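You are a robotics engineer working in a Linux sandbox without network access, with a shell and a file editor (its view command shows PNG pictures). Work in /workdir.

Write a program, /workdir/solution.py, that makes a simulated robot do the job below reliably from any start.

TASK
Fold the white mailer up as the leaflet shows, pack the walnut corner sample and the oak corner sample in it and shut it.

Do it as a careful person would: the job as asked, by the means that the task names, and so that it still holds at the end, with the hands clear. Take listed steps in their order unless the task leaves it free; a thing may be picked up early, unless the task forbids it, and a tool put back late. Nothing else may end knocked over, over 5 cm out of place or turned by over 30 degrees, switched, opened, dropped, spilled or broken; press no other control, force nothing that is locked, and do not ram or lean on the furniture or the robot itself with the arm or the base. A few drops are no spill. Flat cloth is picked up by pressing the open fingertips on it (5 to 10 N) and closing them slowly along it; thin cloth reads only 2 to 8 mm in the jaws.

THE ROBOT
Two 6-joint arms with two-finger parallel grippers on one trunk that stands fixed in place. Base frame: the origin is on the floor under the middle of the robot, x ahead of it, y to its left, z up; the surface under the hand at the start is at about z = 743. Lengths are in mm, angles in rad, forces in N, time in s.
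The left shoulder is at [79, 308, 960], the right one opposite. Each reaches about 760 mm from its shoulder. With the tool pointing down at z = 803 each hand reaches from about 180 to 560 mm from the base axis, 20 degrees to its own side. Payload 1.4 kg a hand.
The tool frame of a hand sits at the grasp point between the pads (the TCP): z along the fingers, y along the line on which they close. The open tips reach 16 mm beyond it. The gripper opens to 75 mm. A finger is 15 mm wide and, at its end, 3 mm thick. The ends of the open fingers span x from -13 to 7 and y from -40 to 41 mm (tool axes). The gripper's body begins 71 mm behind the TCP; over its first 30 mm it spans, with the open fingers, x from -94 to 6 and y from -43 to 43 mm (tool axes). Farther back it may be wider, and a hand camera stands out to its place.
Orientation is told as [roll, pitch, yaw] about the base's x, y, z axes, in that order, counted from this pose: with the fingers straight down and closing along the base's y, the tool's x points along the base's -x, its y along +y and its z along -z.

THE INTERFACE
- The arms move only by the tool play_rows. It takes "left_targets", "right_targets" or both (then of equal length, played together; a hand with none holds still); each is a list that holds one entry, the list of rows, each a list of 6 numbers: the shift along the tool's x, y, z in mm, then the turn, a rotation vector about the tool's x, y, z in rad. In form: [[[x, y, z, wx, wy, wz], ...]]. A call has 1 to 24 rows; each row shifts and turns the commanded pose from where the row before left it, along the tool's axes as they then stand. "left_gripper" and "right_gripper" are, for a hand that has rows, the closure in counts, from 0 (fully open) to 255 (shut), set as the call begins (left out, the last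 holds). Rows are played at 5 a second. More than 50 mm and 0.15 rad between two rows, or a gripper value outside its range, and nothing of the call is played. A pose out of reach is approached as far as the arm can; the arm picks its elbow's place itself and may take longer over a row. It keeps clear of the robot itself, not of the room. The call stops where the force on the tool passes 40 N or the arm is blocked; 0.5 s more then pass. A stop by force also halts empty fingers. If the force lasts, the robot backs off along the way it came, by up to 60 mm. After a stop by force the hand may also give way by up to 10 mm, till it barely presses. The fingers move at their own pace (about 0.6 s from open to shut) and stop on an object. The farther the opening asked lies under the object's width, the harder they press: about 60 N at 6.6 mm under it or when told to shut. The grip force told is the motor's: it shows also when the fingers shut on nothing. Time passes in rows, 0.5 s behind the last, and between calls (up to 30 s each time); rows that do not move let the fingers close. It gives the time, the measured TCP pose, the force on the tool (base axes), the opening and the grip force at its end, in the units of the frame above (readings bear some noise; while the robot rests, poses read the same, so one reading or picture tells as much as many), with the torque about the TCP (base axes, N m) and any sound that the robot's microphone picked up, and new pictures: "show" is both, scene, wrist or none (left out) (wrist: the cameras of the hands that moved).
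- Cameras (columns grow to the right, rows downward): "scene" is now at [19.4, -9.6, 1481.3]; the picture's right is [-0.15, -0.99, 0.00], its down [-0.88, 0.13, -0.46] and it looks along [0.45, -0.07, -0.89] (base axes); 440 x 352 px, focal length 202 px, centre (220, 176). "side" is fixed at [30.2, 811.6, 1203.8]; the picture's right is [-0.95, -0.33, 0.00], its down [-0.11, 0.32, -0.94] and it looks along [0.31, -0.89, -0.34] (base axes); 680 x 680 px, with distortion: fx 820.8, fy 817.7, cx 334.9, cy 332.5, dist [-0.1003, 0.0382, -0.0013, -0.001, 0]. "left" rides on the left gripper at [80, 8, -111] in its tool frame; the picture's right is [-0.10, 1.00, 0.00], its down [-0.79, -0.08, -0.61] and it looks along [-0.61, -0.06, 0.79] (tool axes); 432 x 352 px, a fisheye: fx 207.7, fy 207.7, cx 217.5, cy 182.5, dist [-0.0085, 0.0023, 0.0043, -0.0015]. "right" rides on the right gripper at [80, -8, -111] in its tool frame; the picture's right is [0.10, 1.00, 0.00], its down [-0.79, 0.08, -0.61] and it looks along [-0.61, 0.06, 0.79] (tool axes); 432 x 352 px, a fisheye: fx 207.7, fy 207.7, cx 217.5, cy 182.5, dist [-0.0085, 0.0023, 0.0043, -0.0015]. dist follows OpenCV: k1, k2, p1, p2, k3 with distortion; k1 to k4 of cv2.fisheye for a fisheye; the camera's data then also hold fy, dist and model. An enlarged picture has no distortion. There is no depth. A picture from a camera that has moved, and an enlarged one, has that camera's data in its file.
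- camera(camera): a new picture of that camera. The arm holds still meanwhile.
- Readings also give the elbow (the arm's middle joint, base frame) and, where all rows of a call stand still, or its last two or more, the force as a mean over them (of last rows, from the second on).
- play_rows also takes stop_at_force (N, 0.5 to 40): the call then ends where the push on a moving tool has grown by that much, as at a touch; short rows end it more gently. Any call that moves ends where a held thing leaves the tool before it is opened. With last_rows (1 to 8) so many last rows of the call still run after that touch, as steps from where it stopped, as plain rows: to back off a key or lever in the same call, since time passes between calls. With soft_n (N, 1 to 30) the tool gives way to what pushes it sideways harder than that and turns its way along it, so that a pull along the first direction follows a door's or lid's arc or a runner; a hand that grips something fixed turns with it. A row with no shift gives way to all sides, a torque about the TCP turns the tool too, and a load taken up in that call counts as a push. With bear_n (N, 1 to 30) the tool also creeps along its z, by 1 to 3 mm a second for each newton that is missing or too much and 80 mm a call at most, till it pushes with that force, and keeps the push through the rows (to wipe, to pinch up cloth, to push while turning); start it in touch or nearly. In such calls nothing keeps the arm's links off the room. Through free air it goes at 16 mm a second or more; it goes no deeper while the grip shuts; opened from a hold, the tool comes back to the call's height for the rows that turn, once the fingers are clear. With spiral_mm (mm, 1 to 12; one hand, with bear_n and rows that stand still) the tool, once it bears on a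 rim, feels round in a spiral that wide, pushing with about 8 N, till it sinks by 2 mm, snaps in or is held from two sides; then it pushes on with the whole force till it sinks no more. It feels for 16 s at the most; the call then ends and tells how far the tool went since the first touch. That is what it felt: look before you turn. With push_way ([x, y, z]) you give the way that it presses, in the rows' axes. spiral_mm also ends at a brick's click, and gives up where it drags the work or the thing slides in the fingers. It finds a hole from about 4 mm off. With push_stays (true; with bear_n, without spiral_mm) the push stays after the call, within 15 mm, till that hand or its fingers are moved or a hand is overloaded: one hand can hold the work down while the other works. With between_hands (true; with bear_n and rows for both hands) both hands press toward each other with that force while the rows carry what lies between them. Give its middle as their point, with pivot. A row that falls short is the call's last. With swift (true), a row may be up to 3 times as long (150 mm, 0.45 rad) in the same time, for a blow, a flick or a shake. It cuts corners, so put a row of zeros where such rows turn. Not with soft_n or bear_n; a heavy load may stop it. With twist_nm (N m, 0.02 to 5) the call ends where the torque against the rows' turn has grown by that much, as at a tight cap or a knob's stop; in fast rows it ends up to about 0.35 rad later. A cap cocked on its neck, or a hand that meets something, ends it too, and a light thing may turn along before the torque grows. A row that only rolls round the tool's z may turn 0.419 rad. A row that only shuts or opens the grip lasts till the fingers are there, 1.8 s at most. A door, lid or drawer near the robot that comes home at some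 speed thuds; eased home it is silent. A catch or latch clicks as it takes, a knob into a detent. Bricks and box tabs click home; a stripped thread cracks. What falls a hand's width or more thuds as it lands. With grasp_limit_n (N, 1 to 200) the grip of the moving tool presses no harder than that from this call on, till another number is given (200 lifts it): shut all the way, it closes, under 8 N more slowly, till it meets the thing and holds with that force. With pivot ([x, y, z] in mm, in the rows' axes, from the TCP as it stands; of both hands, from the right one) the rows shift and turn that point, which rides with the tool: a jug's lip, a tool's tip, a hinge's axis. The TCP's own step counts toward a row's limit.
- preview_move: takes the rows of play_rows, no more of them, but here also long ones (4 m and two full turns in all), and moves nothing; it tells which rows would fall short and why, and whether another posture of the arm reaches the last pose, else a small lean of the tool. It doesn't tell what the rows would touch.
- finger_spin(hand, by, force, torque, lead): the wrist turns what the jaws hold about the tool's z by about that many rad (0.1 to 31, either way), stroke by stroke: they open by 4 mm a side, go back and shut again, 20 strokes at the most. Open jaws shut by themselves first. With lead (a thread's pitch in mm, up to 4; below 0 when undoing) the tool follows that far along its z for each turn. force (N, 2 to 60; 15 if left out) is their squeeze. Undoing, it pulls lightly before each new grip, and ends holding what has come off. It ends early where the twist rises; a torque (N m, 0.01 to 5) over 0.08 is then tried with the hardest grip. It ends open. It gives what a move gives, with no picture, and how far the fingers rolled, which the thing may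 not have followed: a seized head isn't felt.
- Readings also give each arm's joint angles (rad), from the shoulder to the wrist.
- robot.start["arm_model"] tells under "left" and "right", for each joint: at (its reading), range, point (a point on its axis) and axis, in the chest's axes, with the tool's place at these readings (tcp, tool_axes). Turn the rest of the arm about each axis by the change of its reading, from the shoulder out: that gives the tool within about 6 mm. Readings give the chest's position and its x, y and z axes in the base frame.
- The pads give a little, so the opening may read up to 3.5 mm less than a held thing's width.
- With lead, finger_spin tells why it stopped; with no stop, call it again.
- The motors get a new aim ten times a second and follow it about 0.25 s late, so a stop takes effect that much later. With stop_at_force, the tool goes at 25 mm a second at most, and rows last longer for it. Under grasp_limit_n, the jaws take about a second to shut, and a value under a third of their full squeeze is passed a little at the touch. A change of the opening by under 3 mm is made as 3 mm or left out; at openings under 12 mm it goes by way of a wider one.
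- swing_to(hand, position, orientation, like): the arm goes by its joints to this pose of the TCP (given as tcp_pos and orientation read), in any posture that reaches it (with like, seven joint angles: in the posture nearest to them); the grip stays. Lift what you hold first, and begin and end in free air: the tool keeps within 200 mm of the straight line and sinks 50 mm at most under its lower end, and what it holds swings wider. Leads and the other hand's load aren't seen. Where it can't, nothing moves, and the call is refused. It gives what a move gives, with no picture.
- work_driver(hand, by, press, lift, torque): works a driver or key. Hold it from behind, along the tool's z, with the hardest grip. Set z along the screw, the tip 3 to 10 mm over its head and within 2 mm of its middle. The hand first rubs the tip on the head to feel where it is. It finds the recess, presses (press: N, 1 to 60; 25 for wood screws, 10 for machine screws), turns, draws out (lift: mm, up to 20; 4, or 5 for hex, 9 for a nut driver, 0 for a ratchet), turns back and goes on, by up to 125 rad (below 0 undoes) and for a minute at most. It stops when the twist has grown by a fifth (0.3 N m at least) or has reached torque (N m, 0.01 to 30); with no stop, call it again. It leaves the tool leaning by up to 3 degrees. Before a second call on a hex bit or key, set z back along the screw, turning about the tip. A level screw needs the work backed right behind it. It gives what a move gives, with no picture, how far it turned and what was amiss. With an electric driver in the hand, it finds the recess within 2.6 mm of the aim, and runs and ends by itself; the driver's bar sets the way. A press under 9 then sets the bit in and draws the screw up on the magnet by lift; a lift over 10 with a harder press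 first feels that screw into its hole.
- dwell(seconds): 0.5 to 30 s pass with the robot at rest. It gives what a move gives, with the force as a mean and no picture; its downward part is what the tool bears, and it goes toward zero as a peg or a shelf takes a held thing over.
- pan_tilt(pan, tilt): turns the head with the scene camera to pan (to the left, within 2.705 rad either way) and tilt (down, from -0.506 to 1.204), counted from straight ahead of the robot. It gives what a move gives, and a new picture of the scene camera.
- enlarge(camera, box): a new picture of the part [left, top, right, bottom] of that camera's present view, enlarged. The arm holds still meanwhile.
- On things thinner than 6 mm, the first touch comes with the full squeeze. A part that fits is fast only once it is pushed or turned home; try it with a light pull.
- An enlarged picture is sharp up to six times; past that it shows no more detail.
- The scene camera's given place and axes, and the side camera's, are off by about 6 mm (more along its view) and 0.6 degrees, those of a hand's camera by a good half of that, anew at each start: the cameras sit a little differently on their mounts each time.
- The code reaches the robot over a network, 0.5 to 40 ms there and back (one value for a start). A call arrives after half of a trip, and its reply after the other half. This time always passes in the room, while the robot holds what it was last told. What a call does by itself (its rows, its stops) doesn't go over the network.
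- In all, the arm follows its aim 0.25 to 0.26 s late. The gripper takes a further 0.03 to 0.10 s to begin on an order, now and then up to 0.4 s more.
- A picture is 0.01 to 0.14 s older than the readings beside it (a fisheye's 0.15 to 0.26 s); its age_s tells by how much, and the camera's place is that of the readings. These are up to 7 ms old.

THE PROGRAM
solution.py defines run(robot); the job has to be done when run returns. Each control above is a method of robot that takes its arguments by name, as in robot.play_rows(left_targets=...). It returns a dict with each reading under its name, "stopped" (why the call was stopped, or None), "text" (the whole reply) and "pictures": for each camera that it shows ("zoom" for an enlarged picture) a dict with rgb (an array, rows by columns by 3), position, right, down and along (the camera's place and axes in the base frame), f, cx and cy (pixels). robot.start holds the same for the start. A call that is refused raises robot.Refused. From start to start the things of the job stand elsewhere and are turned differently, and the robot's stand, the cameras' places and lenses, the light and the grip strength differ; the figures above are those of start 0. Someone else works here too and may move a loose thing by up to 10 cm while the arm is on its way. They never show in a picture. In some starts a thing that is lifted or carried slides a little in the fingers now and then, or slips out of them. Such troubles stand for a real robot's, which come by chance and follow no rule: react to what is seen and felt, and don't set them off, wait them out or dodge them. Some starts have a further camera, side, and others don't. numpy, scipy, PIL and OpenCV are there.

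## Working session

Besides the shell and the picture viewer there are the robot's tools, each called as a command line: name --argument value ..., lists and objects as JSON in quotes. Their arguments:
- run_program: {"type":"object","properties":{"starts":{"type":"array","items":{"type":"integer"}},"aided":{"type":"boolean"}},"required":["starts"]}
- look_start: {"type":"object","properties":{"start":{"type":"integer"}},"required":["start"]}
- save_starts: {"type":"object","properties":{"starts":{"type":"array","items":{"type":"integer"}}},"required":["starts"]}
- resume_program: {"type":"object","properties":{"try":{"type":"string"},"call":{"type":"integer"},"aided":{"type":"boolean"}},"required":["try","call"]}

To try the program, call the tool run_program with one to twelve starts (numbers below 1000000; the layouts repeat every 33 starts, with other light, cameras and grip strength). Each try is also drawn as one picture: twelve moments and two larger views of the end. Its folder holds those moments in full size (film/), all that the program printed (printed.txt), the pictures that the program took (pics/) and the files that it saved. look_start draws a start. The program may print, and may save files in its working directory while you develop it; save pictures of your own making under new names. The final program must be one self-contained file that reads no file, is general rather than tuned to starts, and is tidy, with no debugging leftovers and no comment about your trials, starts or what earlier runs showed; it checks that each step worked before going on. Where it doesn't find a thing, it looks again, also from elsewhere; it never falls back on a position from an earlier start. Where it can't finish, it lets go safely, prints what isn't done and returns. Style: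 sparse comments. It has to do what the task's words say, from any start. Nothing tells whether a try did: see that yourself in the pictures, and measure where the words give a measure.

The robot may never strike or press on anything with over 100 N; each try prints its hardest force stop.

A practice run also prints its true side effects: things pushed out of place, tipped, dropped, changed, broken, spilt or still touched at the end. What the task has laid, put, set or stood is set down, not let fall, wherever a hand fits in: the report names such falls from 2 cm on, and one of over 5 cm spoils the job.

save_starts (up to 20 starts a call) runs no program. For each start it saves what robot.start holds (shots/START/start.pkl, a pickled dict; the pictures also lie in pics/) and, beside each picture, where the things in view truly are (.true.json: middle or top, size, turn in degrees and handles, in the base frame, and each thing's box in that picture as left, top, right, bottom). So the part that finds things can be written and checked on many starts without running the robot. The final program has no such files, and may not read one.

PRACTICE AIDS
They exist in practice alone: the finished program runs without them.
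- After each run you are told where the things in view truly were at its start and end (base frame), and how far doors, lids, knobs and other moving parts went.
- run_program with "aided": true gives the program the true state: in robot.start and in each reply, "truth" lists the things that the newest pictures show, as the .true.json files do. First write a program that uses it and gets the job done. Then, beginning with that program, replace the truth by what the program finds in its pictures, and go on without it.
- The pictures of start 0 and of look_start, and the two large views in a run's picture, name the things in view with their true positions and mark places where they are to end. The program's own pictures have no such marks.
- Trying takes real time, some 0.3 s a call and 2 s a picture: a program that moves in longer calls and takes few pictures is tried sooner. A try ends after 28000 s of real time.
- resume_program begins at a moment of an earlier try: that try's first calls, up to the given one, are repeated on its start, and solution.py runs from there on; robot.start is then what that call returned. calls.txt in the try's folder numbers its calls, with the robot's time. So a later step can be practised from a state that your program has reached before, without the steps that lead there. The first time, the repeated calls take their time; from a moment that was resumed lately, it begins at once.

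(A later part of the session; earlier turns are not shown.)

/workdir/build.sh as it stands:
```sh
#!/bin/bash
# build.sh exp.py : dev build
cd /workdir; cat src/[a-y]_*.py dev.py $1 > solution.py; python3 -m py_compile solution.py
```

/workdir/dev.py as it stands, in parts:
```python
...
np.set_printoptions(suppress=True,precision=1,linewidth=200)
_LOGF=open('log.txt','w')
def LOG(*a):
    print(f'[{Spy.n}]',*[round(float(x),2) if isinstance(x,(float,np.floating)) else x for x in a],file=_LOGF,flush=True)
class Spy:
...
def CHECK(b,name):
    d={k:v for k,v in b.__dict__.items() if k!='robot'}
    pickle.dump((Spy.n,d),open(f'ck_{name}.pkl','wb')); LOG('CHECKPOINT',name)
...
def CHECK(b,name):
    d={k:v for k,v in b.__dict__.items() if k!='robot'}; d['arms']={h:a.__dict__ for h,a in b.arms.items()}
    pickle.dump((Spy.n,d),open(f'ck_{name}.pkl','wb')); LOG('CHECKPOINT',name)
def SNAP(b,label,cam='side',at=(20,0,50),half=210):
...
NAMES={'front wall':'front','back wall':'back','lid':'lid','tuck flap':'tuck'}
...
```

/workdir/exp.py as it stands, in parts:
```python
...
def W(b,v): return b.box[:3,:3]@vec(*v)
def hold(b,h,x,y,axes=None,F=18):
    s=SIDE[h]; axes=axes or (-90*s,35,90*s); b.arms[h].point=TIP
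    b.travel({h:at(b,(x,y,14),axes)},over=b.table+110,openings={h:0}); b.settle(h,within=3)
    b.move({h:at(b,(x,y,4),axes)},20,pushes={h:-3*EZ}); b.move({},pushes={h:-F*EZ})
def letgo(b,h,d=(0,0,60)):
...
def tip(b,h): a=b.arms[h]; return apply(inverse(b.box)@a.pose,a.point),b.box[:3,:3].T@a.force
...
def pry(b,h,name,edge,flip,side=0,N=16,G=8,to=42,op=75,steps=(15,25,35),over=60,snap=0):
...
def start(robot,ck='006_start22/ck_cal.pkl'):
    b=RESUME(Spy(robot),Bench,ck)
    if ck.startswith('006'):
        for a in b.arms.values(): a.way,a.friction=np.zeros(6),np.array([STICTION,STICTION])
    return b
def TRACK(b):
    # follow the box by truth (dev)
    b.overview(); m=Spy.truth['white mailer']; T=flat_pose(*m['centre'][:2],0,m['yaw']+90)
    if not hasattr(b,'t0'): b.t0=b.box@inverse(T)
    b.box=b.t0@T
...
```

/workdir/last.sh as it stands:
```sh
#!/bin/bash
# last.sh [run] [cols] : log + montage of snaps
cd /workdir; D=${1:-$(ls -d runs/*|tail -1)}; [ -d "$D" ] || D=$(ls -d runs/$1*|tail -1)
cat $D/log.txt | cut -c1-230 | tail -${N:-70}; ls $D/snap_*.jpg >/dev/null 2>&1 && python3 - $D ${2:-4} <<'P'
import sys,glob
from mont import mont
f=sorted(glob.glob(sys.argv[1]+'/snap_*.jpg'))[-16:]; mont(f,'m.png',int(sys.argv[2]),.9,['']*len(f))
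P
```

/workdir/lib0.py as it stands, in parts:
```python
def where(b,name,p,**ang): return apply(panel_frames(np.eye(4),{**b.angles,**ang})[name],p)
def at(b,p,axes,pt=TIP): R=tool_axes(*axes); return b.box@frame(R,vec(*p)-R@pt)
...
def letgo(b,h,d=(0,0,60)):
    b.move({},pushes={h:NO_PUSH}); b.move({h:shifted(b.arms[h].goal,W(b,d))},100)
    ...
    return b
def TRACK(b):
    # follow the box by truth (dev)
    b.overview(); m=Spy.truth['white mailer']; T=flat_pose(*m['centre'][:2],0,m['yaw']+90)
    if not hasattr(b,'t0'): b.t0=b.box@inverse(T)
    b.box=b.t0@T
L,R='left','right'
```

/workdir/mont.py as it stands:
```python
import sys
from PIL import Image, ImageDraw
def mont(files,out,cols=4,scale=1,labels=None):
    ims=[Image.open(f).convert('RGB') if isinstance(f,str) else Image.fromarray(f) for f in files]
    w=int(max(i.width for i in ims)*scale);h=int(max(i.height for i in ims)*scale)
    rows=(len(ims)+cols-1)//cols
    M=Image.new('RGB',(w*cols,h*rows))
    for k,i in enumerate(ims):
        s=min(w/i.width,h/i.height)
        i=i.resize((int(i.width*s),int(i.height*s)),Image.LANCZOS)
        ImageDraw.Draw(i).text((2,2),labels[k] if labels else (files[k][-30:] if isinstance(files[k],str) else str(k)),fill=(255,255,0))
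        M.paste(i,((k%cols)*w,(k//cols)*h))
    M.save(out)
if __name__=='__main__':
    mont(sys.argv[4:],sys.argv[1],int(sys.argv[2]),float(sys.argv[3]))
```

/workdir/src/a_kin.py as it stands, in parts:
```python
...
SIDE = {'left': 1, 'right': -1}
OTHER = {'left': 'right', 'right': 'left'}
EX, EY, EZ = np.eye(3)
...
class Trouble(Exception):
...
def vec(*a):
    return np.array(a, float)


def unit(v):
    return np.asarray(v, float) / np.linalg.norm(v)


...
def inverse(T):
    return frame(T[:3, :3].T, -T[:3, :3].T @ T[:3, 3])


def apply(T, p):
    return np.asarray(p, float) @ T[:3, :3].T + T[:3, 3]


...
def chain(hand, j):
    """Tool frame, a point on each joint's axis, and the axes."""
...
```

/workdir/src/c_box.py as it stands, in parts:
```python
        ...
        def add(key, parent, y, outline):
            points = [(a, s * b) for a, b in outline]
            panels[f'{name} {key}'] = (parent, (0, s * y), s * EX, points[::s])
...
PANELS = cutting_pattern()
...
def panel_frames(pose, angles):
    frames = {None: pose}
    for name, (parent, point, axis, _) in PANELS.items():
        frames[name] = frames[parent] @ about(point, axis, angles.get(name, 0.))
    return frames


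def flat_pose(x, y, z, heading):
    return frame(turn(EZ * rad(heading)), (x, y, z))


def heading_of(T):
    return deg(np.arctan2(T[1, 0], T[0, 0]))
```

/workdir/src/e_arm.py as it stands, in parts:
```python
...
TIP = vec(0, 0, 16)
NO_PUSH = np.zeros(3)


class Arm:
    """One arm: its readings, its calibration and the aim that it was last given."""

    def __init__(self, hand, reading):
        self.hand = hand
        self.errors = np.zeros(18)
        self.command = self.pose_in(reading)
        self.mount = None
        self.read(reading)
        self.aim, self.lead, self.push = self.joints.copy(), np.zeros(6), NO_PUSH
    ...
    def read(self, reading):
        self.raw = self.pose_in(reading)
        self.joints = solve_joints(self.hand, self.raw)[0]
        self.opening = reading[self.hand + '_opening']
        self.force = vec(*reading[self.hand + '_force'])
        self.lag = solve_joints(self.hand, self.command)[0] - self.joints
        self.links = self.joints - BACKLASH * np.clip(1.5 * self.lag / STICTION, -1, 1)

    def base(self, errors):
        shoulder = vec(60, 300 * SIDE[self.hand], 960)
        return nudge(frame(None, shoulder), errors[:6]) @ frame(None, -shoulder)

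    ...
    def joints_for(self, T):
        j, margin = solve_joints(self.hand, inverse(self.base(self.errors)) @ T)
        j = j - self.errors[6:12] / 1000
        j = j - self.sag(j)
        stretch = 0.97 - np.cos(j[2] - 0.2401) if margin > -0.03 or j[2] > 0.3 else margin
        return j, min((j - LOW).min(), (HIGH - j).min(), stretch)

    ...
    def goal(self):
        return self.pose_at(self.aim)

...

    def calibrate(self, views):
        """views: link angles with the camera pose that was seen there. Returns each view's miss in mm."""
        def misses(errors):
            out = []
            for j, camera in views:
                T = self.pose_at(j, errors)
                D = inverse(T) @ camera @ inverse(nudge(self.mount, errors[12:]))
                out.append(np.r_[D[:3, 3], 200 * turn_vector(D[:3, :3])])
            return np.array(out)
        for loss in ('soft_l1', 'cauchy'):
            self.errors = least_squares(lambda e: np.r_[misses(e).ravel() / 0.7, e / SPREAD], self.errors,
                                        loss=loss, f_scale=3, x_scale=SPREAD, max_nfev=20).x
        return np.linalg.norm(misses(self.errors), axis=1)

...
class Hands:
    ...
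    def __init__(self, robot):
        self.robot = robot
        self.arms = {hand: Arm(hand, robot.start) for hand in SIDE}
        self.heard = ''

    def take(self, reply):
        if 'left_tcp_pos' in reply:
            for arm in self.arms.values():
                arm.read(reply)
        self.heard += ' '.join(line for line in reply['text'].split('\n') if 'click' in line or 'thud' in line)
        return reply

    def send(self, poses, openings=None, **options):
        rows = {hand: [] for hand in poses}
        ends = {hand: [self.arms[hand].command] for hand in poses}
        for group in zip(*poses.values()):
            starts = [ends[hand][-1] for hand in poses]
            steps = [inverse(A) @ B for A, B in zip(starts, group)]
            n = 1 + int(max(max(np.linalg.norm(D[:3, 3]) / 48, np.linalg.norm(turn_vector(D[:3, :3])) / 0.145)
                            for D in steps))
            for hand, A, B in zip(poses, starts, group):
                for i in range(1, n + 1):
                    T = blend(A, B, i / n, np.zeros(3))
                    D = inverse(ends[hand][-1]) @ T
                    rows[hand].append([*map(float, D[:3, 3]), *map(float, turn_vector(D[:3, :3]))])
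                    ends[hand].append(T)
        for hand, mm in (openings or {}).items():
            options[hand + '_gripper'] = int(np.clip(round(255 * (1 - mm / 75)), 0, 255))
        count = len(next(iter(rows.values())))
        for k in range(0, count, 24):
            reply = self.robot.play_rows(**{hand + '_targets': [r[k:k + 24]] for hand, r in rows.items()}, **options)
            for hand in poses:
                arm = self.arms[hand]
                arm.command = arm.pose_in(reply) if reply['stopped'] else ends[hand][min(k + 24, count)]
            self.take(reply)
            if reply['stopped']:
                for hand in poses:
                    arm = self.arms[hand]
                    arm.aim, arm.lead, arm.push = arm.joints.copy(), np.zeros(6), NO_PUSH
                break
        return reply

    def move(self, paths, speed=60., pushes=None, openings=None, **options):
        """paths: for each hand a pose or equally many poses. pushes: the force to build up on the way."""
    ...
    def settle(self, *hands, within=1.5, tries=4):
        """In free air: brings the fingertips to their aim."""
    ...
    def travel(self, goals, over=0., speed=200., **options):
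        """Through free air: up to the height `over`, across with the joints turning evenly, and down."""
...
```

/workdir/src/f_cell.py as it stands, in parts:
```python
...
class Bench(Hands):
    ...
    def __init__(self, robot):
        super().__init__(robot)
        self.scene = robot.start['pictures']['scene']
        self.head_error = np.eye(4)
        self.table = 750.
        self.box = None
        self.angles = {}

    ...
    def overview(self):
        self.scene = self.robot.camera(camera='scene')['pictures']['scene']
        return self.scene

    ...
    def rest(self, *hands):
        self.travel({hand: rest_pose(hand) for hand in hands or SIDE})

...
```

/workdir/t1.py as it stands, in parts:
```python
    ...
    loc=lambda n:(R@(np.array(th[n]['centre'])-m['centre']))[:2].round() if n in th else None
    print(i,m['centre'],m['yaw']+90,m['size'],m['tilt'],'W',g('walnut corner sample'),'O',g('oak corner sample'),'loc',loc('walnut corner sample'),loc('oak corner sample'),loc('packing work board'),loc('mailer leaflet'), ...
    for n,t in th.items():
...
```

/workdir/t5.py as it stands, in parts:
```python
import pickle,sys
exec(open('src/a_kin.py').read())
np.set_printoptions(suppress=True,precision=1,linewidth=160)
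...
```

```bash
cd /workdir && ./last.sh
```

```text
[53] pry back [130.4 115.   -2.5] [130.  114.7  -2.3] [ 89.7 116.3  -3.8] [ 4.4 -0.4 18. ]
[56]   grip 69.2 8.9
[58]     25 41.4 0.1 [ 35.6 117.6  -9.6] [ 3.7 -2.1 13.2] [394.0, 32.0, 758.0] 9.0 t0 back=1
[60] SNAP 25 [394.0, 32.0, 758.0] 9.0 tilt 0 back=1
[62]     45 40.7 0.0 [ 33.6 117.6 -19.4] [ 1.7 -0.9 19.8] [394.0, 32.0, 758.0] 9.0 t0 back=1
[63] SNAP 45 [394.0, 32.0, 758.0] 9.0 tilt 0 back=1
[67]   rest [393.0, 32.0, 758.0] 10.0 t0 back=1
[75] pry back [131.  113.1  -2. ] [131.1 114.3  -1.7] [ 90.8 115.9  -3.3] [ 6.3 -1.5 15.4]
[78]   grip 69.2 10.8
[80]     25 39.1 0.0 [ 35.3 117.3  -9.6] [ 4.9 -4.2  9.5] [392.0, 32.0, 758.0] 10.0 t0 Lbe=1 lid=-1
[81] SNAP 25 [392.0, 32.0, 758.0] 10.0 tilt 0 Lbe=1 lid=-1
[83]     45 38.8 0.0 [ 35.5 117.8 -17.1] [ 3.1 -2.3 17.9] [392.0, 32.0, 758.0] 10.0 t0 Lbe=1 lid=-1
[84] SNAP 45 [392.0, 32.0, 758.0] 10.0 tilt 0 Lbe=1 lid=-1
[88]   rest [392.0, 32.0, 758.0] 10.0 t0 back=1 Lbe=1 lid=-1
[90] SNAP back [392.0, 32.0, 758.0] 10.0 tilt 0 back=1 Lbe=1 lid=-1
[93] CHECKPOINT pried
[102] pry front [-135.7   51.8   -1.9] [-134.8   52.1   -2.1] [-100.8   54.    -3.1] [-2.5  1.5 24.5]
[105]   grip 68.0 12.5
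[107]     22 65.7 9.5 [-59.3  53.3  -2.5] [-3.5  1.1 22.4] [392.0, 32.0, 758.0] 10.0 t0 back=1 front=26 Lbe=1
[109]     38 58.9 13.8 [-60.4  53.3  -5.8] [-5.7  1.6 20. ] [393.0, 32.0, 758.0] 10.0 t0 back=1 front=40 Lbe=1
[113]   rest [394.0, 34.0, 758.0] 9.0 t0 back=2 front=12 Lbe=1
[120] pry front [-133.4   49.7   -1.8] [-132.9   50.    -2.2] [-98.8  51.9  -2.8] [-2.8  1.9 23.6]
[123]   grip 68.8 11.2
[125]     22 61.9 7.1 [-60.   50.8  -2.9] [-2.7 -0.6 20.6] [394.0, 34.0, 758.0] 9.0 t0 back=2 front=39 Lbe=1
[127]     38 57.8 11.9 [-60.1  50.6  -5.8] [-5.2  1.6 20.4] [394.0, 34.0, 758.0] 9.0 t0 back=2 front=53 Lbe=1
[131]   rest [394.0, 34.0, 758.0] 9.0 t0 back=2 front=23 Lbe=1
[145] STOPPED stopped in row 3 (left hand): the force on the tool passed its limit at 63 N (the readings are from after the stop); the commanded pose is now the measured one
[145] TEXT stopped in row 3 (left hand): the force on the tool passed its limit at 63 N (the readings are from after the stop); the commanded pose is now the measured one
[149]   60 [-98.6  87.5  30.9] [-3.5  0.3 -6.9] [404.0, 38.0, 762.0] 5.0 t2 back=2 front=39 Rbe=2 Router=2
[151]   peak [-32.3  81.8   3.6] [-5.1  2.3  5.8] [418.0, 40.0, 758.0] 0.0 t0 back=2 front=20 Rbe=1
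[152] SNAP front [418.0, 40.0, 758.0] 0.0 tilt 0 back=2 front=20 Rbe=1
[154]   rest [418.0, 40.0, 758.0] 0.0 t0 back=2 front=20 lid=-1 Rbe=1
[161] SNAP end [418.0, 40.0, 758.0] 0.0 tilt 0 front=20 Lbe=1 Rbe=1
```

View /workdir/m.png

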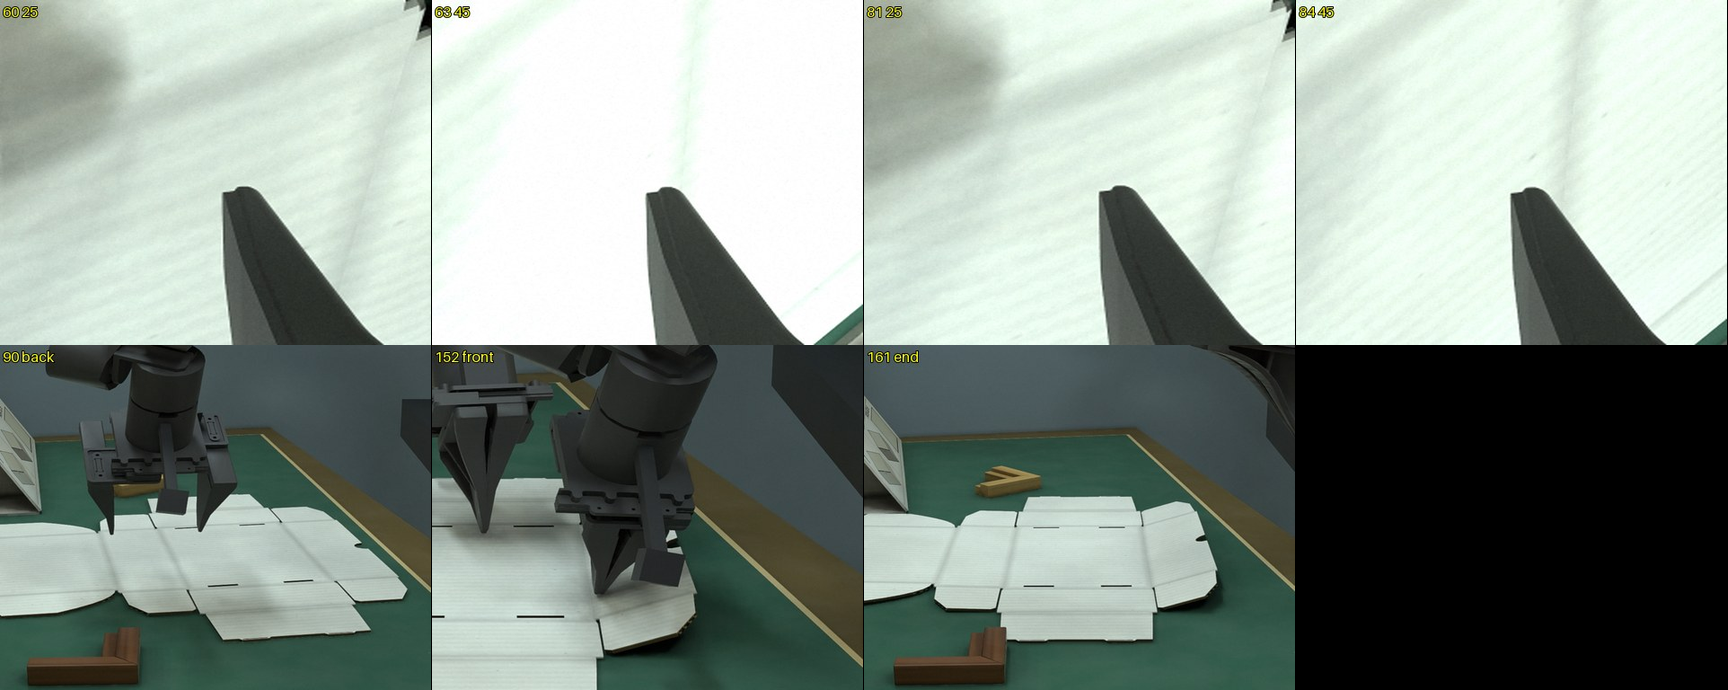

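```bash
cd /workdir && cat > e.py <<'E'
def run(robot):
    b=start(robot); TRACK(b)
    for y,side in ((120,0),(117,20),(133,0)):
        pry(b,L,'back',(126.5,y),-1,side=side,N=24,G=14,steps=(-3,5,15),to=40,snap=1); TRACK(b)
    b.rest(L)
E
cat lib0.py e.py > exp.py; ./build.sh exp.py
```

```text
(no output)
```

resume_program --try "006_start22" --call 45 --aided true

```text
start 22: the program ran to its end; ended at 177 s after 82 calls; force stops 0; side effects: none; picture: runs/019_start22/film.png
truly, at the start (base frame, mm): white mailer middle [394.0, 32.0, 758.0], turned -81.0 degrees; walnut corner sample middle [514.0, 326.0, 766.0], turned -88.0 degrees; white mailer inside top [398.0, 32.0, 759.0], turned -81.0 degrees; oak corner sample middle [520.0, -260.0, 766.0], turned -50.0 degrees; white mailer left front ear middle [277.0, 150.0, 758.0], turned to -0.0 degrees (shut 90.0, open 0.0); white mailer left outer wall middle [372.0, 170.0, 758.0], turned to 0.0 degrees (shut 90.0, open 0.0); white mailer left wall top middle [366.0, 204.0, 758.0], turned to -0.0 degrees (shut 90.0, open 0.0); white mailer left inner wall middle [361.0, 238.0, 758.0], turned to -0.0 degrees (shut 90.0, open 0.0); white mailer front wall middle [297.0, 16.0, 758.0], turned to 0.0 degrees (shut 90.0, open 0.0); white mailer left back ear middle [468.0, 180.0, 758.0], turned to 0.0 degrees (shut 90.0, open 0.0); white mailer back wall middle [491.0, 47.0, 758.0], turned to 0.0 degrees (shut 90.0, open 0.0); white mailer right front ear middle [320.0, -117.0, 758.0], turned to -0.0 degrees (shut 90.0, open 0.0); white mailer left lid wing middle [568.0, 182.0, 758.0], turned to 0.0 degrees (shut 90.0, open 0.0); white mailer right outer wall middle [416.0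, -106.0, 758.0], turned to 0.0 degrees (shut 90.0, open 0.0); white mailer lid middle [586.0, 63.0, 758.0], turned to -0.0 degrees (shut 90.0, open 0.0); packing work board middle [523.0, -49.0, 752.0], turned -81.0 degrees
truly, at the end (base frame, mm): white mailer middle [385.0, 30.0, 758.0], turned -79.0 degrees; walnut corner sample middle [514.0, 326.0, 766.0], turned -88.0 degrees; white mailer inside top [389.0, 31.0, 759.0], turned -79.0 degrees; oak corner sample middle [520.0, -260.0, 766.0], turned -50.0 degrees; white mailer left inner wall middle [347.0, 236.0, 758.0], turned to -0.0 degrees (shut 90.0, open 0.0); white mailer left wall top middle [353.0, 202.0, 758.0], turned to 0.2 degrees (shut 90.0, open 0.0); white mailer left outer wall middle [359.0, 168.0, 758.0], turned to -0.0 degrees (shut 90.0, open 0.0); white mailer left front ear middle [265.0, 145.0, 758.0], turned to 1.1 degrees (shut 90.0, open 0.0); white mailer right inner wall middle [423.0, -176.0, 758.0], turned to 0.0 degrees (shut 90.0, open 0.0); white mailer right front ear middle [314.0, -120.0, 758.0], turned to -0.0 degrees (shut 90.0, open 0.0); white mailer left back ear middle [455.0, 180.0, 765.0], turned to 4.2 degrees (shut 90.0, open 0.0); white mailer right wall top middle [417.0, -142.0, 758.0], turned to 0.0 degrees (shut 90.0, open 0.0); shirt mount middle [257.0, 686.0, 755.0], turned -78.0 degrees; white mailer right outer wall middle [410.0, -108.0, 758.0], turned to 0.0 degrees (shut 90.0, open 0.0); white mailer left lid wing middle [554.0, 184.0, 776.0], turned to -0.0 degrees (shut 90.0, open 0.0); white mailer front wall middle [289.0, 12.0, 758.0], turned to -0.0 degrees (shut 90.0, open 0.0)
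truly, parts that move: white mailer left front ear turns from 90 (shut) to 0 (open) degrees: -0 at the start, -0 to 1.4 on the way, 1.1 at the end; white mailer left outer wall turns from 90 (shut) to 0 (open) degrees: 0 at the start, 0 to 1.4 on the way, -0 at the end; white mailer left wall top turns from 90 (shut) to 0 (open) degrees: -0 at the start, -0 to 0.2 on the way, 0.2 at the end; white mailer left inner wall turns from 90 (shut) to 0 (open) degrees: -0 at the start, -0 to -0 on the way, -0 at the end; white mailer front wall turns from 90 (shut) to 0 (open) degrees: 0 at the start, 0 to 0 on the way, -0 at the end; white mailer left back ear turns from 90 (shut) to 0 (open) degrees: 0 at the start, -0.3 to 19.2 on the way, 4.2 at the end; white mailer back wall turns from 90 (shut) to 0 (open) degrees: 0 at the start, 0 to 37.6 on the way, 8.9 at the end; white mailer right front ear turns from 90 (shut) to 0 (open) degrees: -0 at the start, -0 to -0 on the way, -0 at the end
```

```bash
cd /workdir && ./last.sh | grep -v SNAP
```

```text
[54] pry back [129.9 121.1  -1.4] [130.4 122.3  -2.2] [ 91.3 121.2  -3.8] [ 6.4 -0.7 19.1]
[57]   grip 70.7 9.6
[59]     -3 70.7 9.4 [ 53.3 121.7  -2.1] [-3.7  3.8 20. ] [394.0, 32.0, 758.0] 9.0 t0 
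[63]     5 70.3 8.3 [ 51.6 121.5  -1.7] [ 5.  -1.2 19.5] [394.0, 32.0, 758.0] 9.0 t0 back=7 Lbe=6
[66]     15 69.5 11.8 [ 49.4 121.9  -2.7] [ 5.1 -1.1 20.4] [394.0, 32.0, 758.0] 9.0 t0 back=17 Lbe=13
[69]     40 38.8 0.1 [ 34.6 123.7 -13.4] [ 3.  -2.2 17.1] [394.0, 32.0, 758.0] 9.0 t0 back=2 lid=-1
[74]   rest [393.0, 31.0, 758.0] 9.0 t0 back=2 lid=-1
[80] pry back [131.1 116.6  -1.7] [130.7 116.4  -2.3] [ 89.  118.5  -4.6] [ 8.  -0.5 18.5]
[83]   grip 69.2 11.6
[85]     -3 69.2 12.0 [ 52.2 118.1  -2.2] [ 1.8 -1.1 19.1] [392.0, 32.0, 758.0] 9.0 t0 back=2
[88]     5 68.8 9.7 [ 51.1 118.   -2.4] [ 5.3 -0.7 18.4] [392.0, 32.0, 758.0] 9.0 t0 back=10
[91]     15 67.3 9.1 [ 47.6 119.1  -4. ] [ 5.5 -0.5 17.8] [392.0, 32.0, 758.0] 9.0 t0 back=18 Lbe=8 lid=-1
[94]     40 41.8 0.1 [ 40.  120.  -14.8] [ 4.9 -2.2 20.3] [391.0, 32.0, 758.0] 9.0 t0 back=4 lid=-2
[99]   rest [389.0, 32.0, 758.0] 10.0 t0 back=5 lid=-2
[106] pry back [130.7 133.   -2.5] [130.8 133.5  -2.5] [ 91.7 132.9  -3.3] [ 6.3 -1.9 19.8]
[109]   grip 69.2 13.9
[111]     -3 69.2 14.4 [ 53.  133.   -1.8] [-2.9  3.6 19.6] [389.0, 32.0, 758.0] 10.0 t0 back=5 lid=-2
[114]     5 68.8 11.5 [ 51.7 133.2  -1.5] [ 3.9 -2.3 20.8] [389.0, 32.0, 758.0] 10.0 t0 back=12 Lbe=5 lid=-2
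[117]     15 66.9 8.7 [ 50.9 132.9  -2.3] [ 6.1 -1.  18.2] [389.0, 32.0, 758.0] 10.0 t0 back=21 Lbe=12 lid=-2
[120]     40 55.1 11.4 [ 50.3 133.1  -8.5] [ 9.2  0.  13.6] [386.0, 31.0, 761.0] 10.0 t1 back=38 Lbe=19 Lfe=1 Louter=1 lid=-1
[125]   rest [385.0, 30.0, 758.0] 11.0 t0 back=9 Lbe=4 Lfe=1 lid=-2
```

View /workdir/m.png

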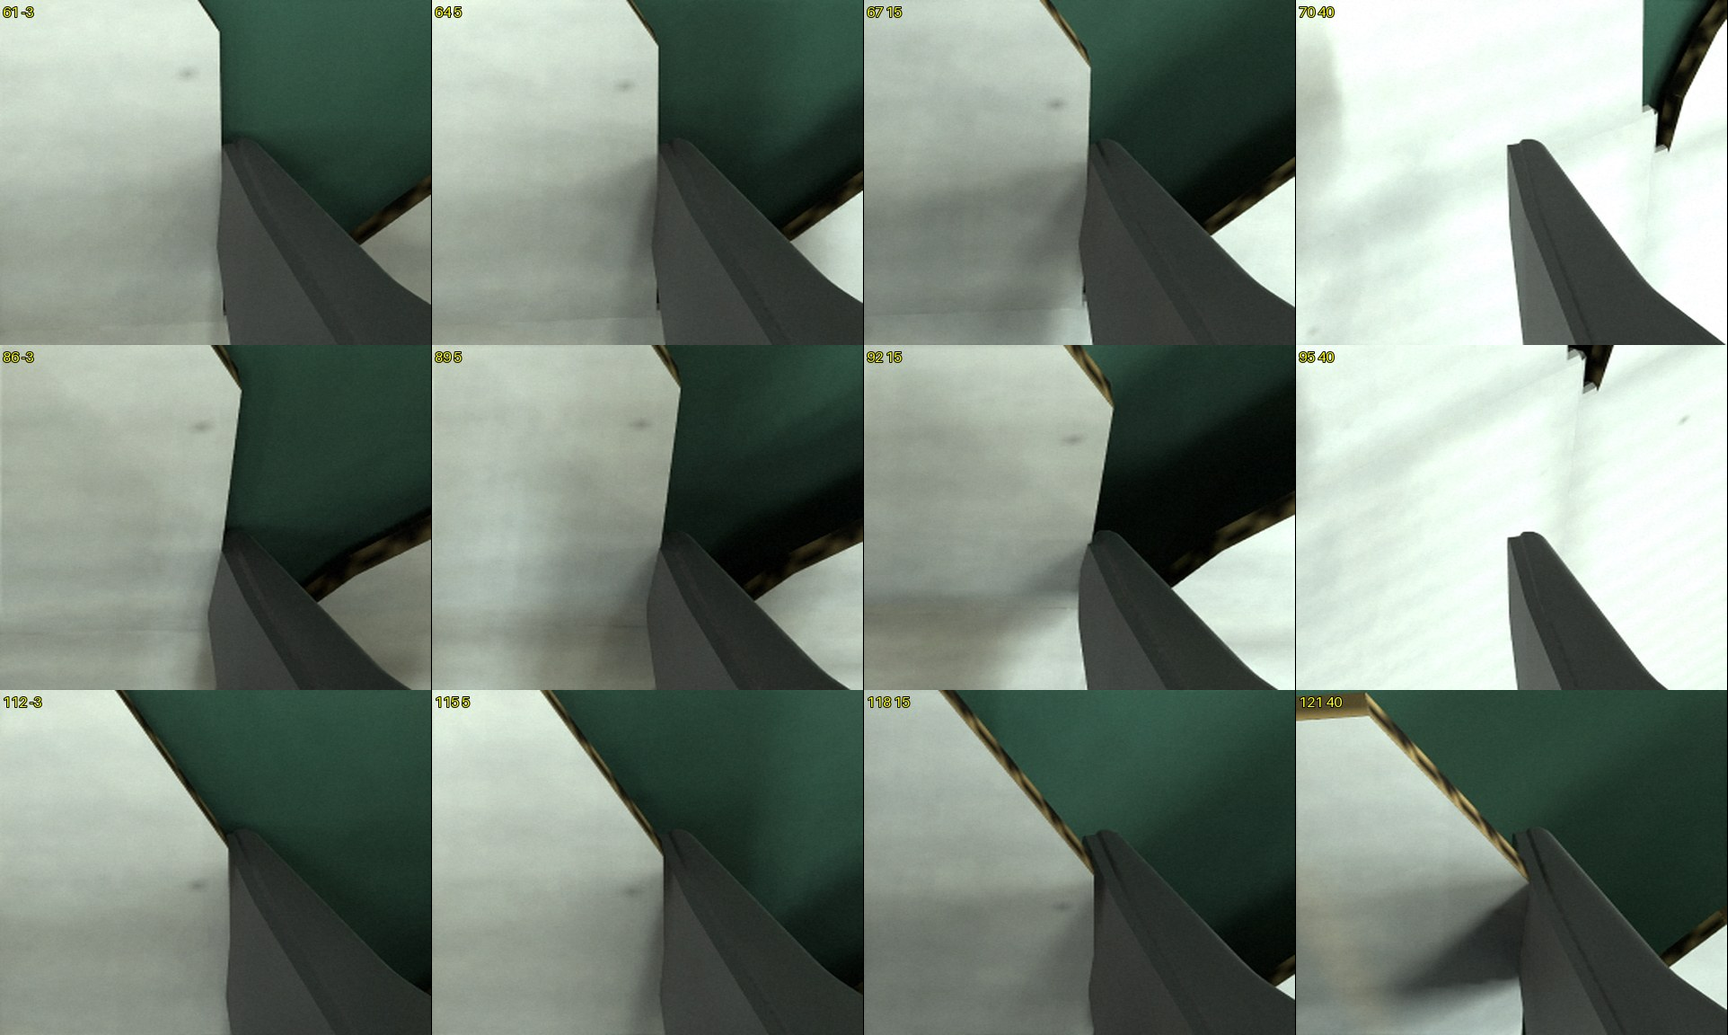

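```bash
cd /workdir
cat > lay.py <<'E'
import json,glob,numpy as np,cv2
exec(open('src/a_kin.py').read()+open('src/c_box.py').read())
def truth(s):
    T={}
    for f in glob.glob(f'shots/{s}/pics/*.true.json'):
        for t in json.load(open(f))['things']: T[t['name']]=t
    return T
if __name__=='__main__':
    tiles=[];names=set()
    for s in range(33):
        T=truth(s); im=np.full((230,320,3),255,np.uint8); k=.22
        px=lambda P:np.round(np.c_[160-k*P[:,1],215-k*P[:,0]]).astype(np.int32)
        for n,t in T.items():
            if 'size' in t and 'centre' in t and 'mailer' not in n.replace('mailer leaflet',''):
                names.add(n)
                P=apply(flat_pose(*t['centre'],t['yaw']),np.array([[1,1,0],[1,-1,0],[-1,-1,0],[-1,1,0]])*t['size']/2)
                cv2.polylines(im,[px(P)],1,(0,150,0) if 'board' in n else (0,0,200) if 'walnut' in n else (0,160,220) if 'oak' in n else (200,0,0))
        m=T['white mailer']; B=flat_pose(*m['centre'],m['yaw']+90)
        for p in PANELS.values(): cv2.polylines(im,[px(apply(B,p[3]))],1,(90,90,90))
        cv2.rectangle(im,tuple(px(np.array([[157,470]]))[0]),tuple(px(np.array([[0,-470]]))[0]),(0,0,0))
        cv2.circle(im,tuple(px(np.array([[400,0]]))[0]),2,(255,0,255),-1)
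        cv2.putText(im,f"{s} {m['centre'][0]:.0f},{m['centre'][1]:.0f} {m['yaw']+90:.0f}",(70,205),0,.5,(0,0,0)); cv2.rectangle(im,(0,0),(319,229),(200,200,200)); tiles.append(im)
    tiles+=[tiles[0]*0]*3
    cv2.imwrite('m.png',np.vstack([np.hstack(tiles[i:i+6]) for i in range(0,36,6)])); print(names)
    print({k:v for k,v in truth(0).items() if 'leaf' in k})
E
python3 lay.py
```

```text
{'packing work board', 'walnut corner sample', 'shirt mount', 'oak corner sample', 'shirt chart', 'mailer leaflet'}
{}
```

View /workdir/m.png

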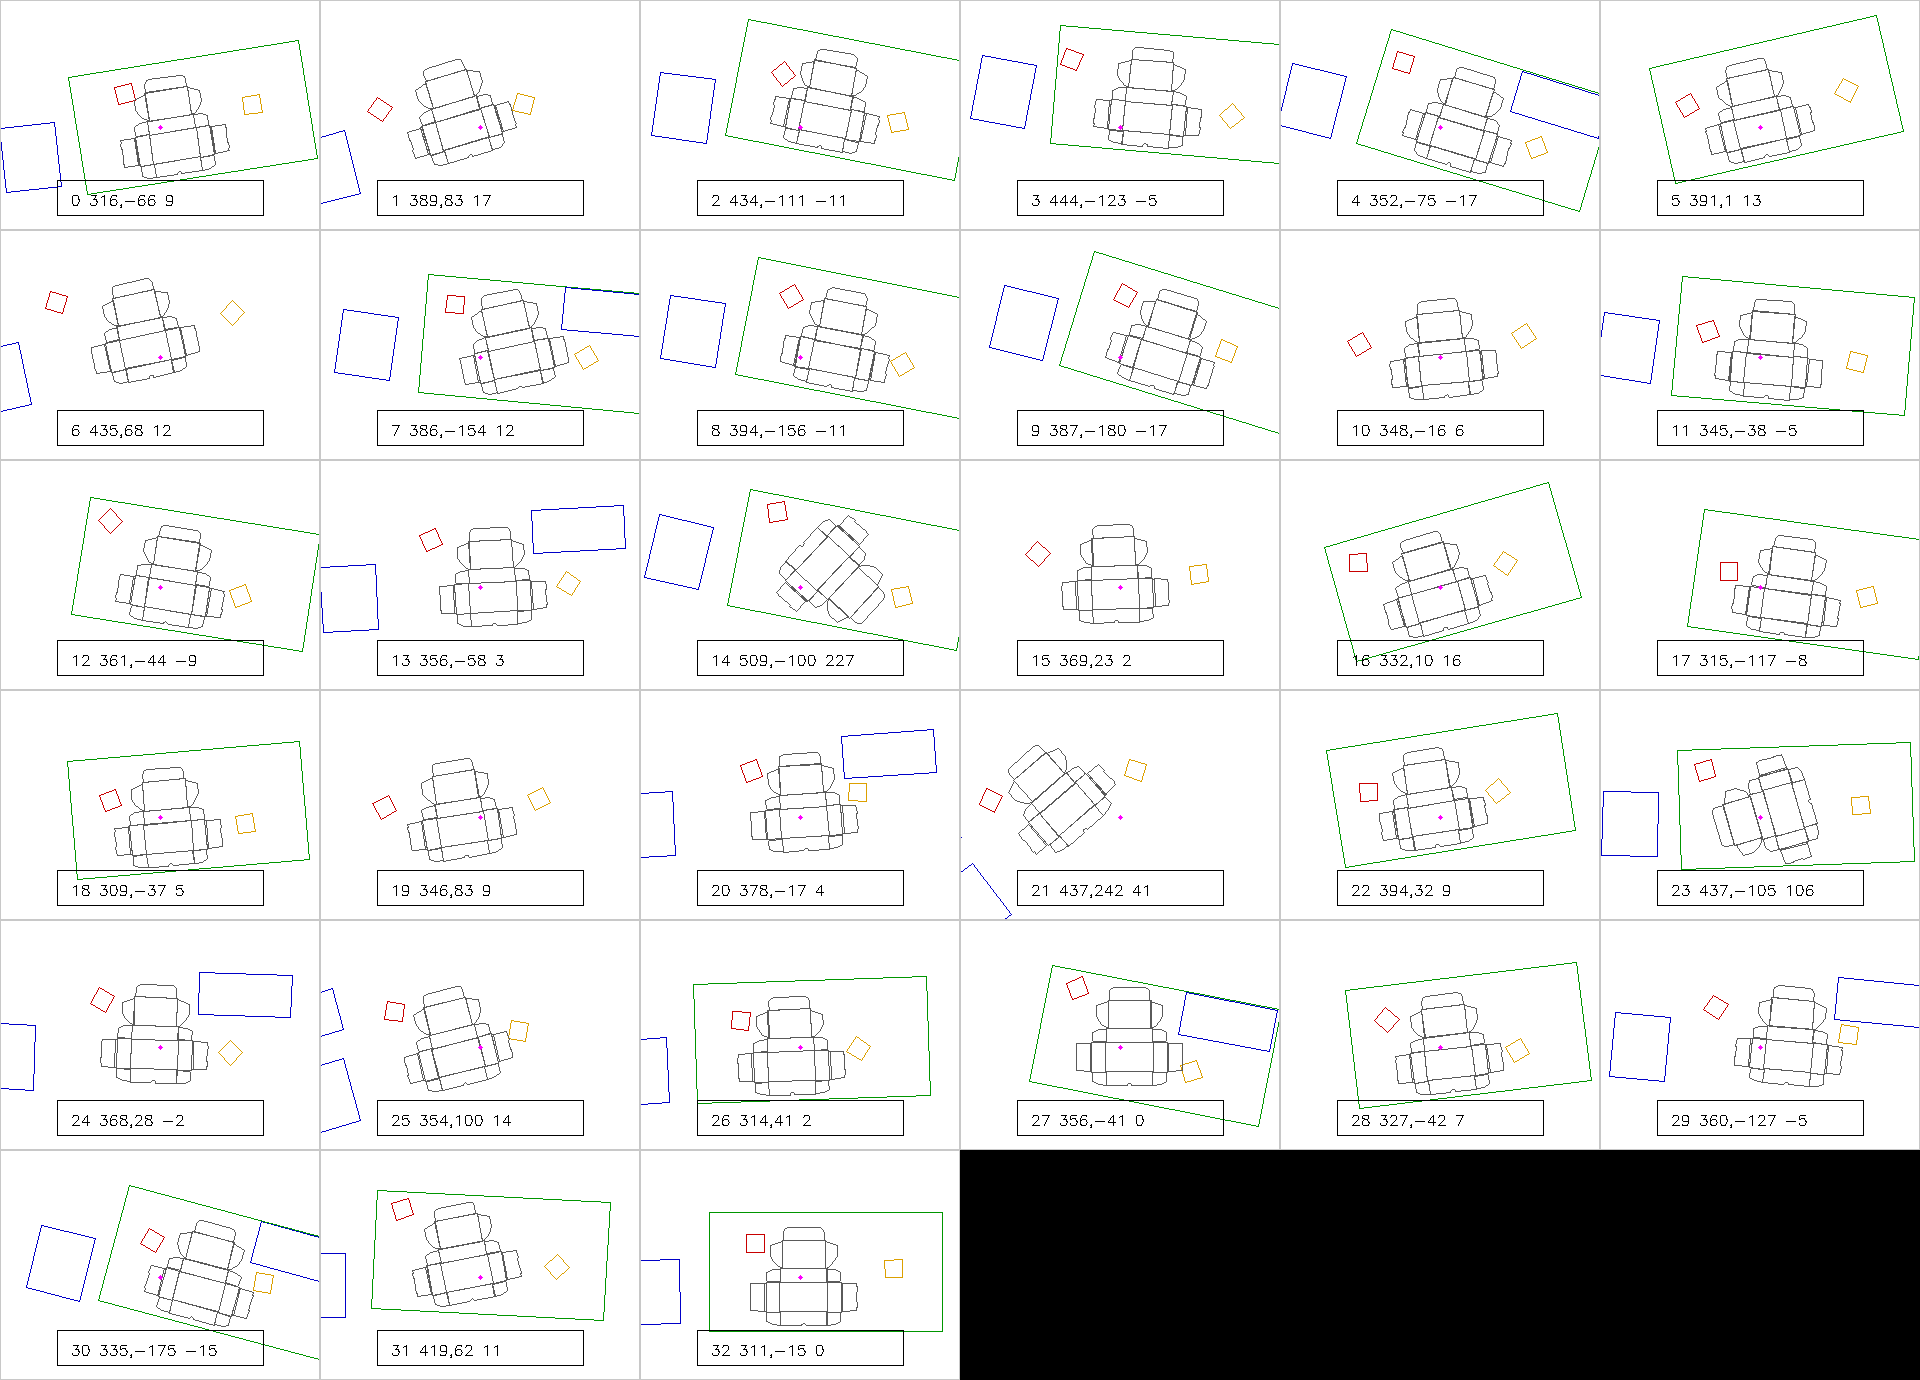

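```bash
cd /workdir && python3 - <<'E'
s=open('src/e_arm.py').read()
s=s.replace('''NO_PUSH = np.zeros(3)
''','''NO_PUSH = np.zeros(3)
SLAB = (vec(-200, -470, 822), vec(160, 470, 895))


def slab_distance(points):
    return np.linalg.norm(np.maximum(0, np.maximum(SLAB[0] - points, points - SLAB[1])), axis=-1)


def gap(a, b):
    """Least distance between two sets of balls."""
    return (np.linalg.norm(a[:, None, :3] - b[None, :, :3], axis=2) - a[:, None, 3] - b[None, :, 3]).min()
''')
s=s.replace('''    def calibrate(self, views):''','''    def balls(self, T, opening=None):
        """The hand without its fingertips and the forearm, as rows of x, y, z and radius."""
        wide = max(33., (self.opening if opening is None else opening) / 2 + 12)
        hand = [(x, y, -76, 12) for x in (-6, -44, -82) for y in (-wide, 0, wide)]
        hand += [(-44, 0, -120, 34), (-44, 0, -166, 38), (40, 0, -115, 8), (87, 0, -115, 20)]
        hand = np.array(hand, float)
        _, joints, axes = chain(self.hand, self.joints_for(T)[0] + self.errors[6:12] / 1000)
        arm = [joints[4] + 58 * axes[4]] + [joints[3] + t * (joints[2] - joints[3]) for t in np.linspace(0, 1, 6)]
        return np.r_[np.c_[apply(T, hand[:, :3]), hand[:, 3]], np.c_[apply(self.base(self.errors), arm), [38] * 7]]

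    def calibrate(self, views):''')
s=s.replace('''        self.heard = ''
''','''        self.heard = ''
        self.table = 750.

    def room(self, hand, T, opening=None):
        """How far (about mm) a pose is from the joints' limits, the robot's body and the board."""
        arm = self.arms[hand]
        balls = arm.balls(T, opening)
        return min(200 * arm.joints_for(T)[1], (slab_distance(balls[:, :3]) - balls[:, 3]).min(),
                   (balls[:, 2] - balls[:, 3]).min() - self.table)
''')
s=s.replace('''            arm = self.arms[hand]
            if min(arm.joints_for(T)[1] for T in path) < -0.03:
''','''            if min(self.room(hand, T) for T in path) < min(-4, self.room(hand, paths[hand][0]) - 4):
''')
s=s.replace('''            self.take(reply)
            if reply['stopped']:
                for hand in poses:
                    arm = self.arms[hand]
                    arm.aim, arm.lead, arm.push = arm.joints.copy(), np.zeros(6), NO_PUSH
                break
''','''            self.take(reply)
            if reply['stopped'] or 'out of reach' in reply['text']:
                for hand in poses:
                    arm = self.arms[hand]
                    arm.aim, arm.lead, arm.push = arm.joints.copy(), np.zeros(6), NO_PUSH
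                raise Trouble('a move was cut short')
''')
open('src/e_arm.py','w').write(s)
s=open('src/f_cell.py').read()
s=s.replace("        self.table = 750.\n","")
open('src/f_cell.py','w').write(s)
s=open('lib0.py').read()
i=s.index('def TRACK')
s=s[:i]+'''def TRACK(b):
    b.overview(); T=Spy.truth; m=T['white mailer']; n=m['n']; A,B=[vec(0,0)],[m['centre'][:2]]
    for k,t in T.items():
        if k in NAMES: b.angles[NAMES[k]]=t['now']
    F=panel_frames(np.eye(4),b.angles)
    for k,p in (('front wall',(-66.5,0)),('back wall',(66.5,0)),('left outer wall',(0,108.2)),('right outer wall',(0,-108.2)),('lid',(129.5,0)),('left wall top',(0,171.4)),('right wall top',(0,-171.4))):
        if k in T and T[k]['n']==n: A.append(apply(F[NAMES[k]],(*p,0))[:2]); B.append(T[k]['pivot'][:2])
    A,B=np.array(A),np.array(B)
    x=least_squares(lambda x:np.r_[(apply(flat_pose(x[0],x[1],0,x[2]),np.c_[A,0*A[:,0]])[:,:2]-B).ravel(),x[2]-m['yaw']-90],[*m['centre'][:2],m['yaw']+90]).x
    T=flat_pose(x[0],x[1],0,x[2])
    if not hasattr(b,'t0'): b.t0=b.box@inverse(T)
    b.box=b.t0@T
def drag(b,h,G):
    s=SIDE[h]; ax=(-45*s,0,0); a=b.arms[h]; a.point=TIP
    b.travel({h:at(b,(10,0,14),ax)},over=b.table+110,openings={h:75}); b.settle(h,within=3)
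    b.move({h:at(b,(10,0,0),ax)},20); b.move({},pushes={h:-8*EZ})
    A=a.pose; T=G@inverse(b.box)@a.goal
    b.move({h:T},40,pushes={h:-8*EZ+2.4*unit(T[:3,3]-a.goal[:3,3])}); b.move({},pushes={h:-8*EZ}); letgo(b,h)
    TRACK(b); LOG('drag',b.box[:3,3],heading_of(b.box))
def chk(b,h,P,label=''):
    o=b.arms[OTHER[h]]; LOG('chk',label,np.array([b.room(h,T) for T in P]).round(),np.array([gap(b.arms[h].balls(T),o.balls(o.goal)) for T in P]).round())
L,R='left','right'
'''
open('lib0.py','w').write(s)
E
cat > off.py <<'E'
# offline bench: python3 -i / exec(open('off.py').read())
import glob,os
_src=''.join(open(f).read() for f in sorted(glob.glob('/workdir/src/[a-y]_*.py')))+open('/workdir/dev.py').read().replace("open('log.txt','w')","__import__('sys').stdout")+open('/workdir/lib0.py').read()
exec(compile(_src,'src','exec'))
class _R: start={}; Refused=Exception
b=start(_R()); b.box=flat_pose(400,0,b.box[2,3],0)
for a in b.arms.values(): a.opening=0
E
cat > t.py <<'E'
exec(open('off.py').read())
# pin orientations
for hd,ln,tw in [(-90,55,90),(-70,55,110),(-60,50,120),(-50,50,130),(20,60,110),(30,60,120),(-150,60,120),(-20,55,115),(-105,55,115)]:
    P=[at(b,where(b,'left wing',(205,128,-8),back=t),(hd,ln,tw)) for t in (5,20,40,60,80,100,120,140,160,168)]
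    chk(b,L,P,(hd,ln,tw))
E
python3 t.py
```

```text
[45] chk (-90, 55, 90) [-11.   2.  25.  64. 114. 123. 109.  81.  40.  22.] [586. 581. 562. 543. 525. 509. 499. 496. 502. 503.]
[45] chk (-70, 55, 110) [-11.  25.  68. 101. 120. 123. 109.  81.  40.  22.] [557. 548. 534. 521. 510. 494. 485. 483. 489. 494.]
[45] chk (-60, 50, 120) [  3.  39.  82. 115. 134. 137. 123.  94.  54.  36.] [541. 533. 521. 510. 496. 479. 469. 467. 473. 478.]
[45] chk (-50, 50, 130) [  3.  39.  82. 115. 134. 137. 123.  85.  54.  36.] [530. 523. 512. 503. 490. 473. 463. 461. 467. 472.]
[45] chk (20, 60, 110) [ 11.  47.  90. 123. 125. 125. 112.  67.  39.  32.] [599. 589. 571. 554. 538. 526. 519. 518. 524. 529.]
[45] chk (30, 60, 120) [ 11.  47.  90. 123. 142. 145. 101.  55.  27.  21.] [585. 575. 555. 536. 522. 515. 513. 513. 519. 526.]
[45] chk (-150, 60, 120) [-18. -18. -16. -14. -10.  -4.   3.  11.   4. -10.] [544. 534. 521. 509. 496. 485. 482. 488. 483. 481.]
[45] chk (-20, 55, 115) [ 10.  46.  89. 122. 141. 144. 108.  70.  43.  37.] [570. 561. 546. 531. 518. 510. 505. 504. 503. 504.]
[45] chk (-105, 55, 115) [  6.  42.  85. 118. 136. 140. 117.  76.  44.  36.] [540. 532. 520. 509. 496. 485. 481. 481. 487. 490.]
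```

```bash
cd /workdir && sed -i 's/def hold(b,h,x,y,axes=None,F=18):/def hold(b,h,x,y,axes=None,F=18,op=0,over=110):/; s/axes)},over=b.table+110,openings={h:0}); b.settle(h,within=3)/axes)},over=b.table+over,openings={h:op}); b.settle(h,within=3)/; s/at(b,(x,y,4),axes)},20,pushes={h:-3\*EZ})/at(b,(x,y,1),axes)},20)/' lib0.py && cat > e.py <<'E'
def run(robot):
    b=start(robot); TRACK(b)
    drag(b,R,flat_pose(400,0,b.box[2,3],0)); b.rest(R); TRACK(b); CHECK(b,'std')
    for y,to in ((122,22),(131,42),(131,48)):
        pry(b,L,'back',(126.5,y),-1,side=0,N=24,G=14,steps=(),to=to); TRACK(b)
    b.rest(L); TRACK(b); CHECK(b,'pried')
    hold(b,R,-10,-75,(90,40,-90))
    ax=(10,57,100); t0=vec(6,0,16); pt=vec(6,0,-10); b.arms[L].point=pt
    P=lambda t:at(b,where(b,'left wing',(195,150,-np.interp(t,(0,60),(7,2))),back=t,lid=0,**{'left wing':0}),ax,pt)
    b.travel({L:at(b,(195,165,10),ax,t0)},over=b.table+100,openings={L:0}); b.settle(L)
    b.move({L:[at(b,(195,163,1),ax,t0),at(b,(195,138,1),ax,t0)]},25); SNAP(b,'in',at=(150,100,30),half=150)
    for t in (25,50,80,108):
        b.move({L:[P(t-10),P(t)]},60); LOG(t,*tip(b,L)); SNAP(b,str(t),at=(80,0,80))
    b.move({L:[P(t) for t in (90,70,50,35)]},100); SNAP(b,'rest',at=(80,0,80))
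    letgo(b,R); TRACK(b); hold(b,R,0,-205,(90,25,-90),op=70,over=50)
    for t in (70,100,130,150,165):
        b.move({L:[P(t-10),P(t)]},60); LOG(t,*tip(b,L)); SNAP(b,str(t),at=(20,0,60))
    b.move({L:[P(t) for t in (145,125,105,85,65,55)]},100); SNAP(b,'rest',at=(80,0,80))
    letgo(b,L,(0,70,0)); letgo(b,R); b.rest(); TRACK(b); CHECK(b,'back')
E
cat lib0.py e.py > exp.py; ./build.sh exp.py
```

```text
(no output)
```

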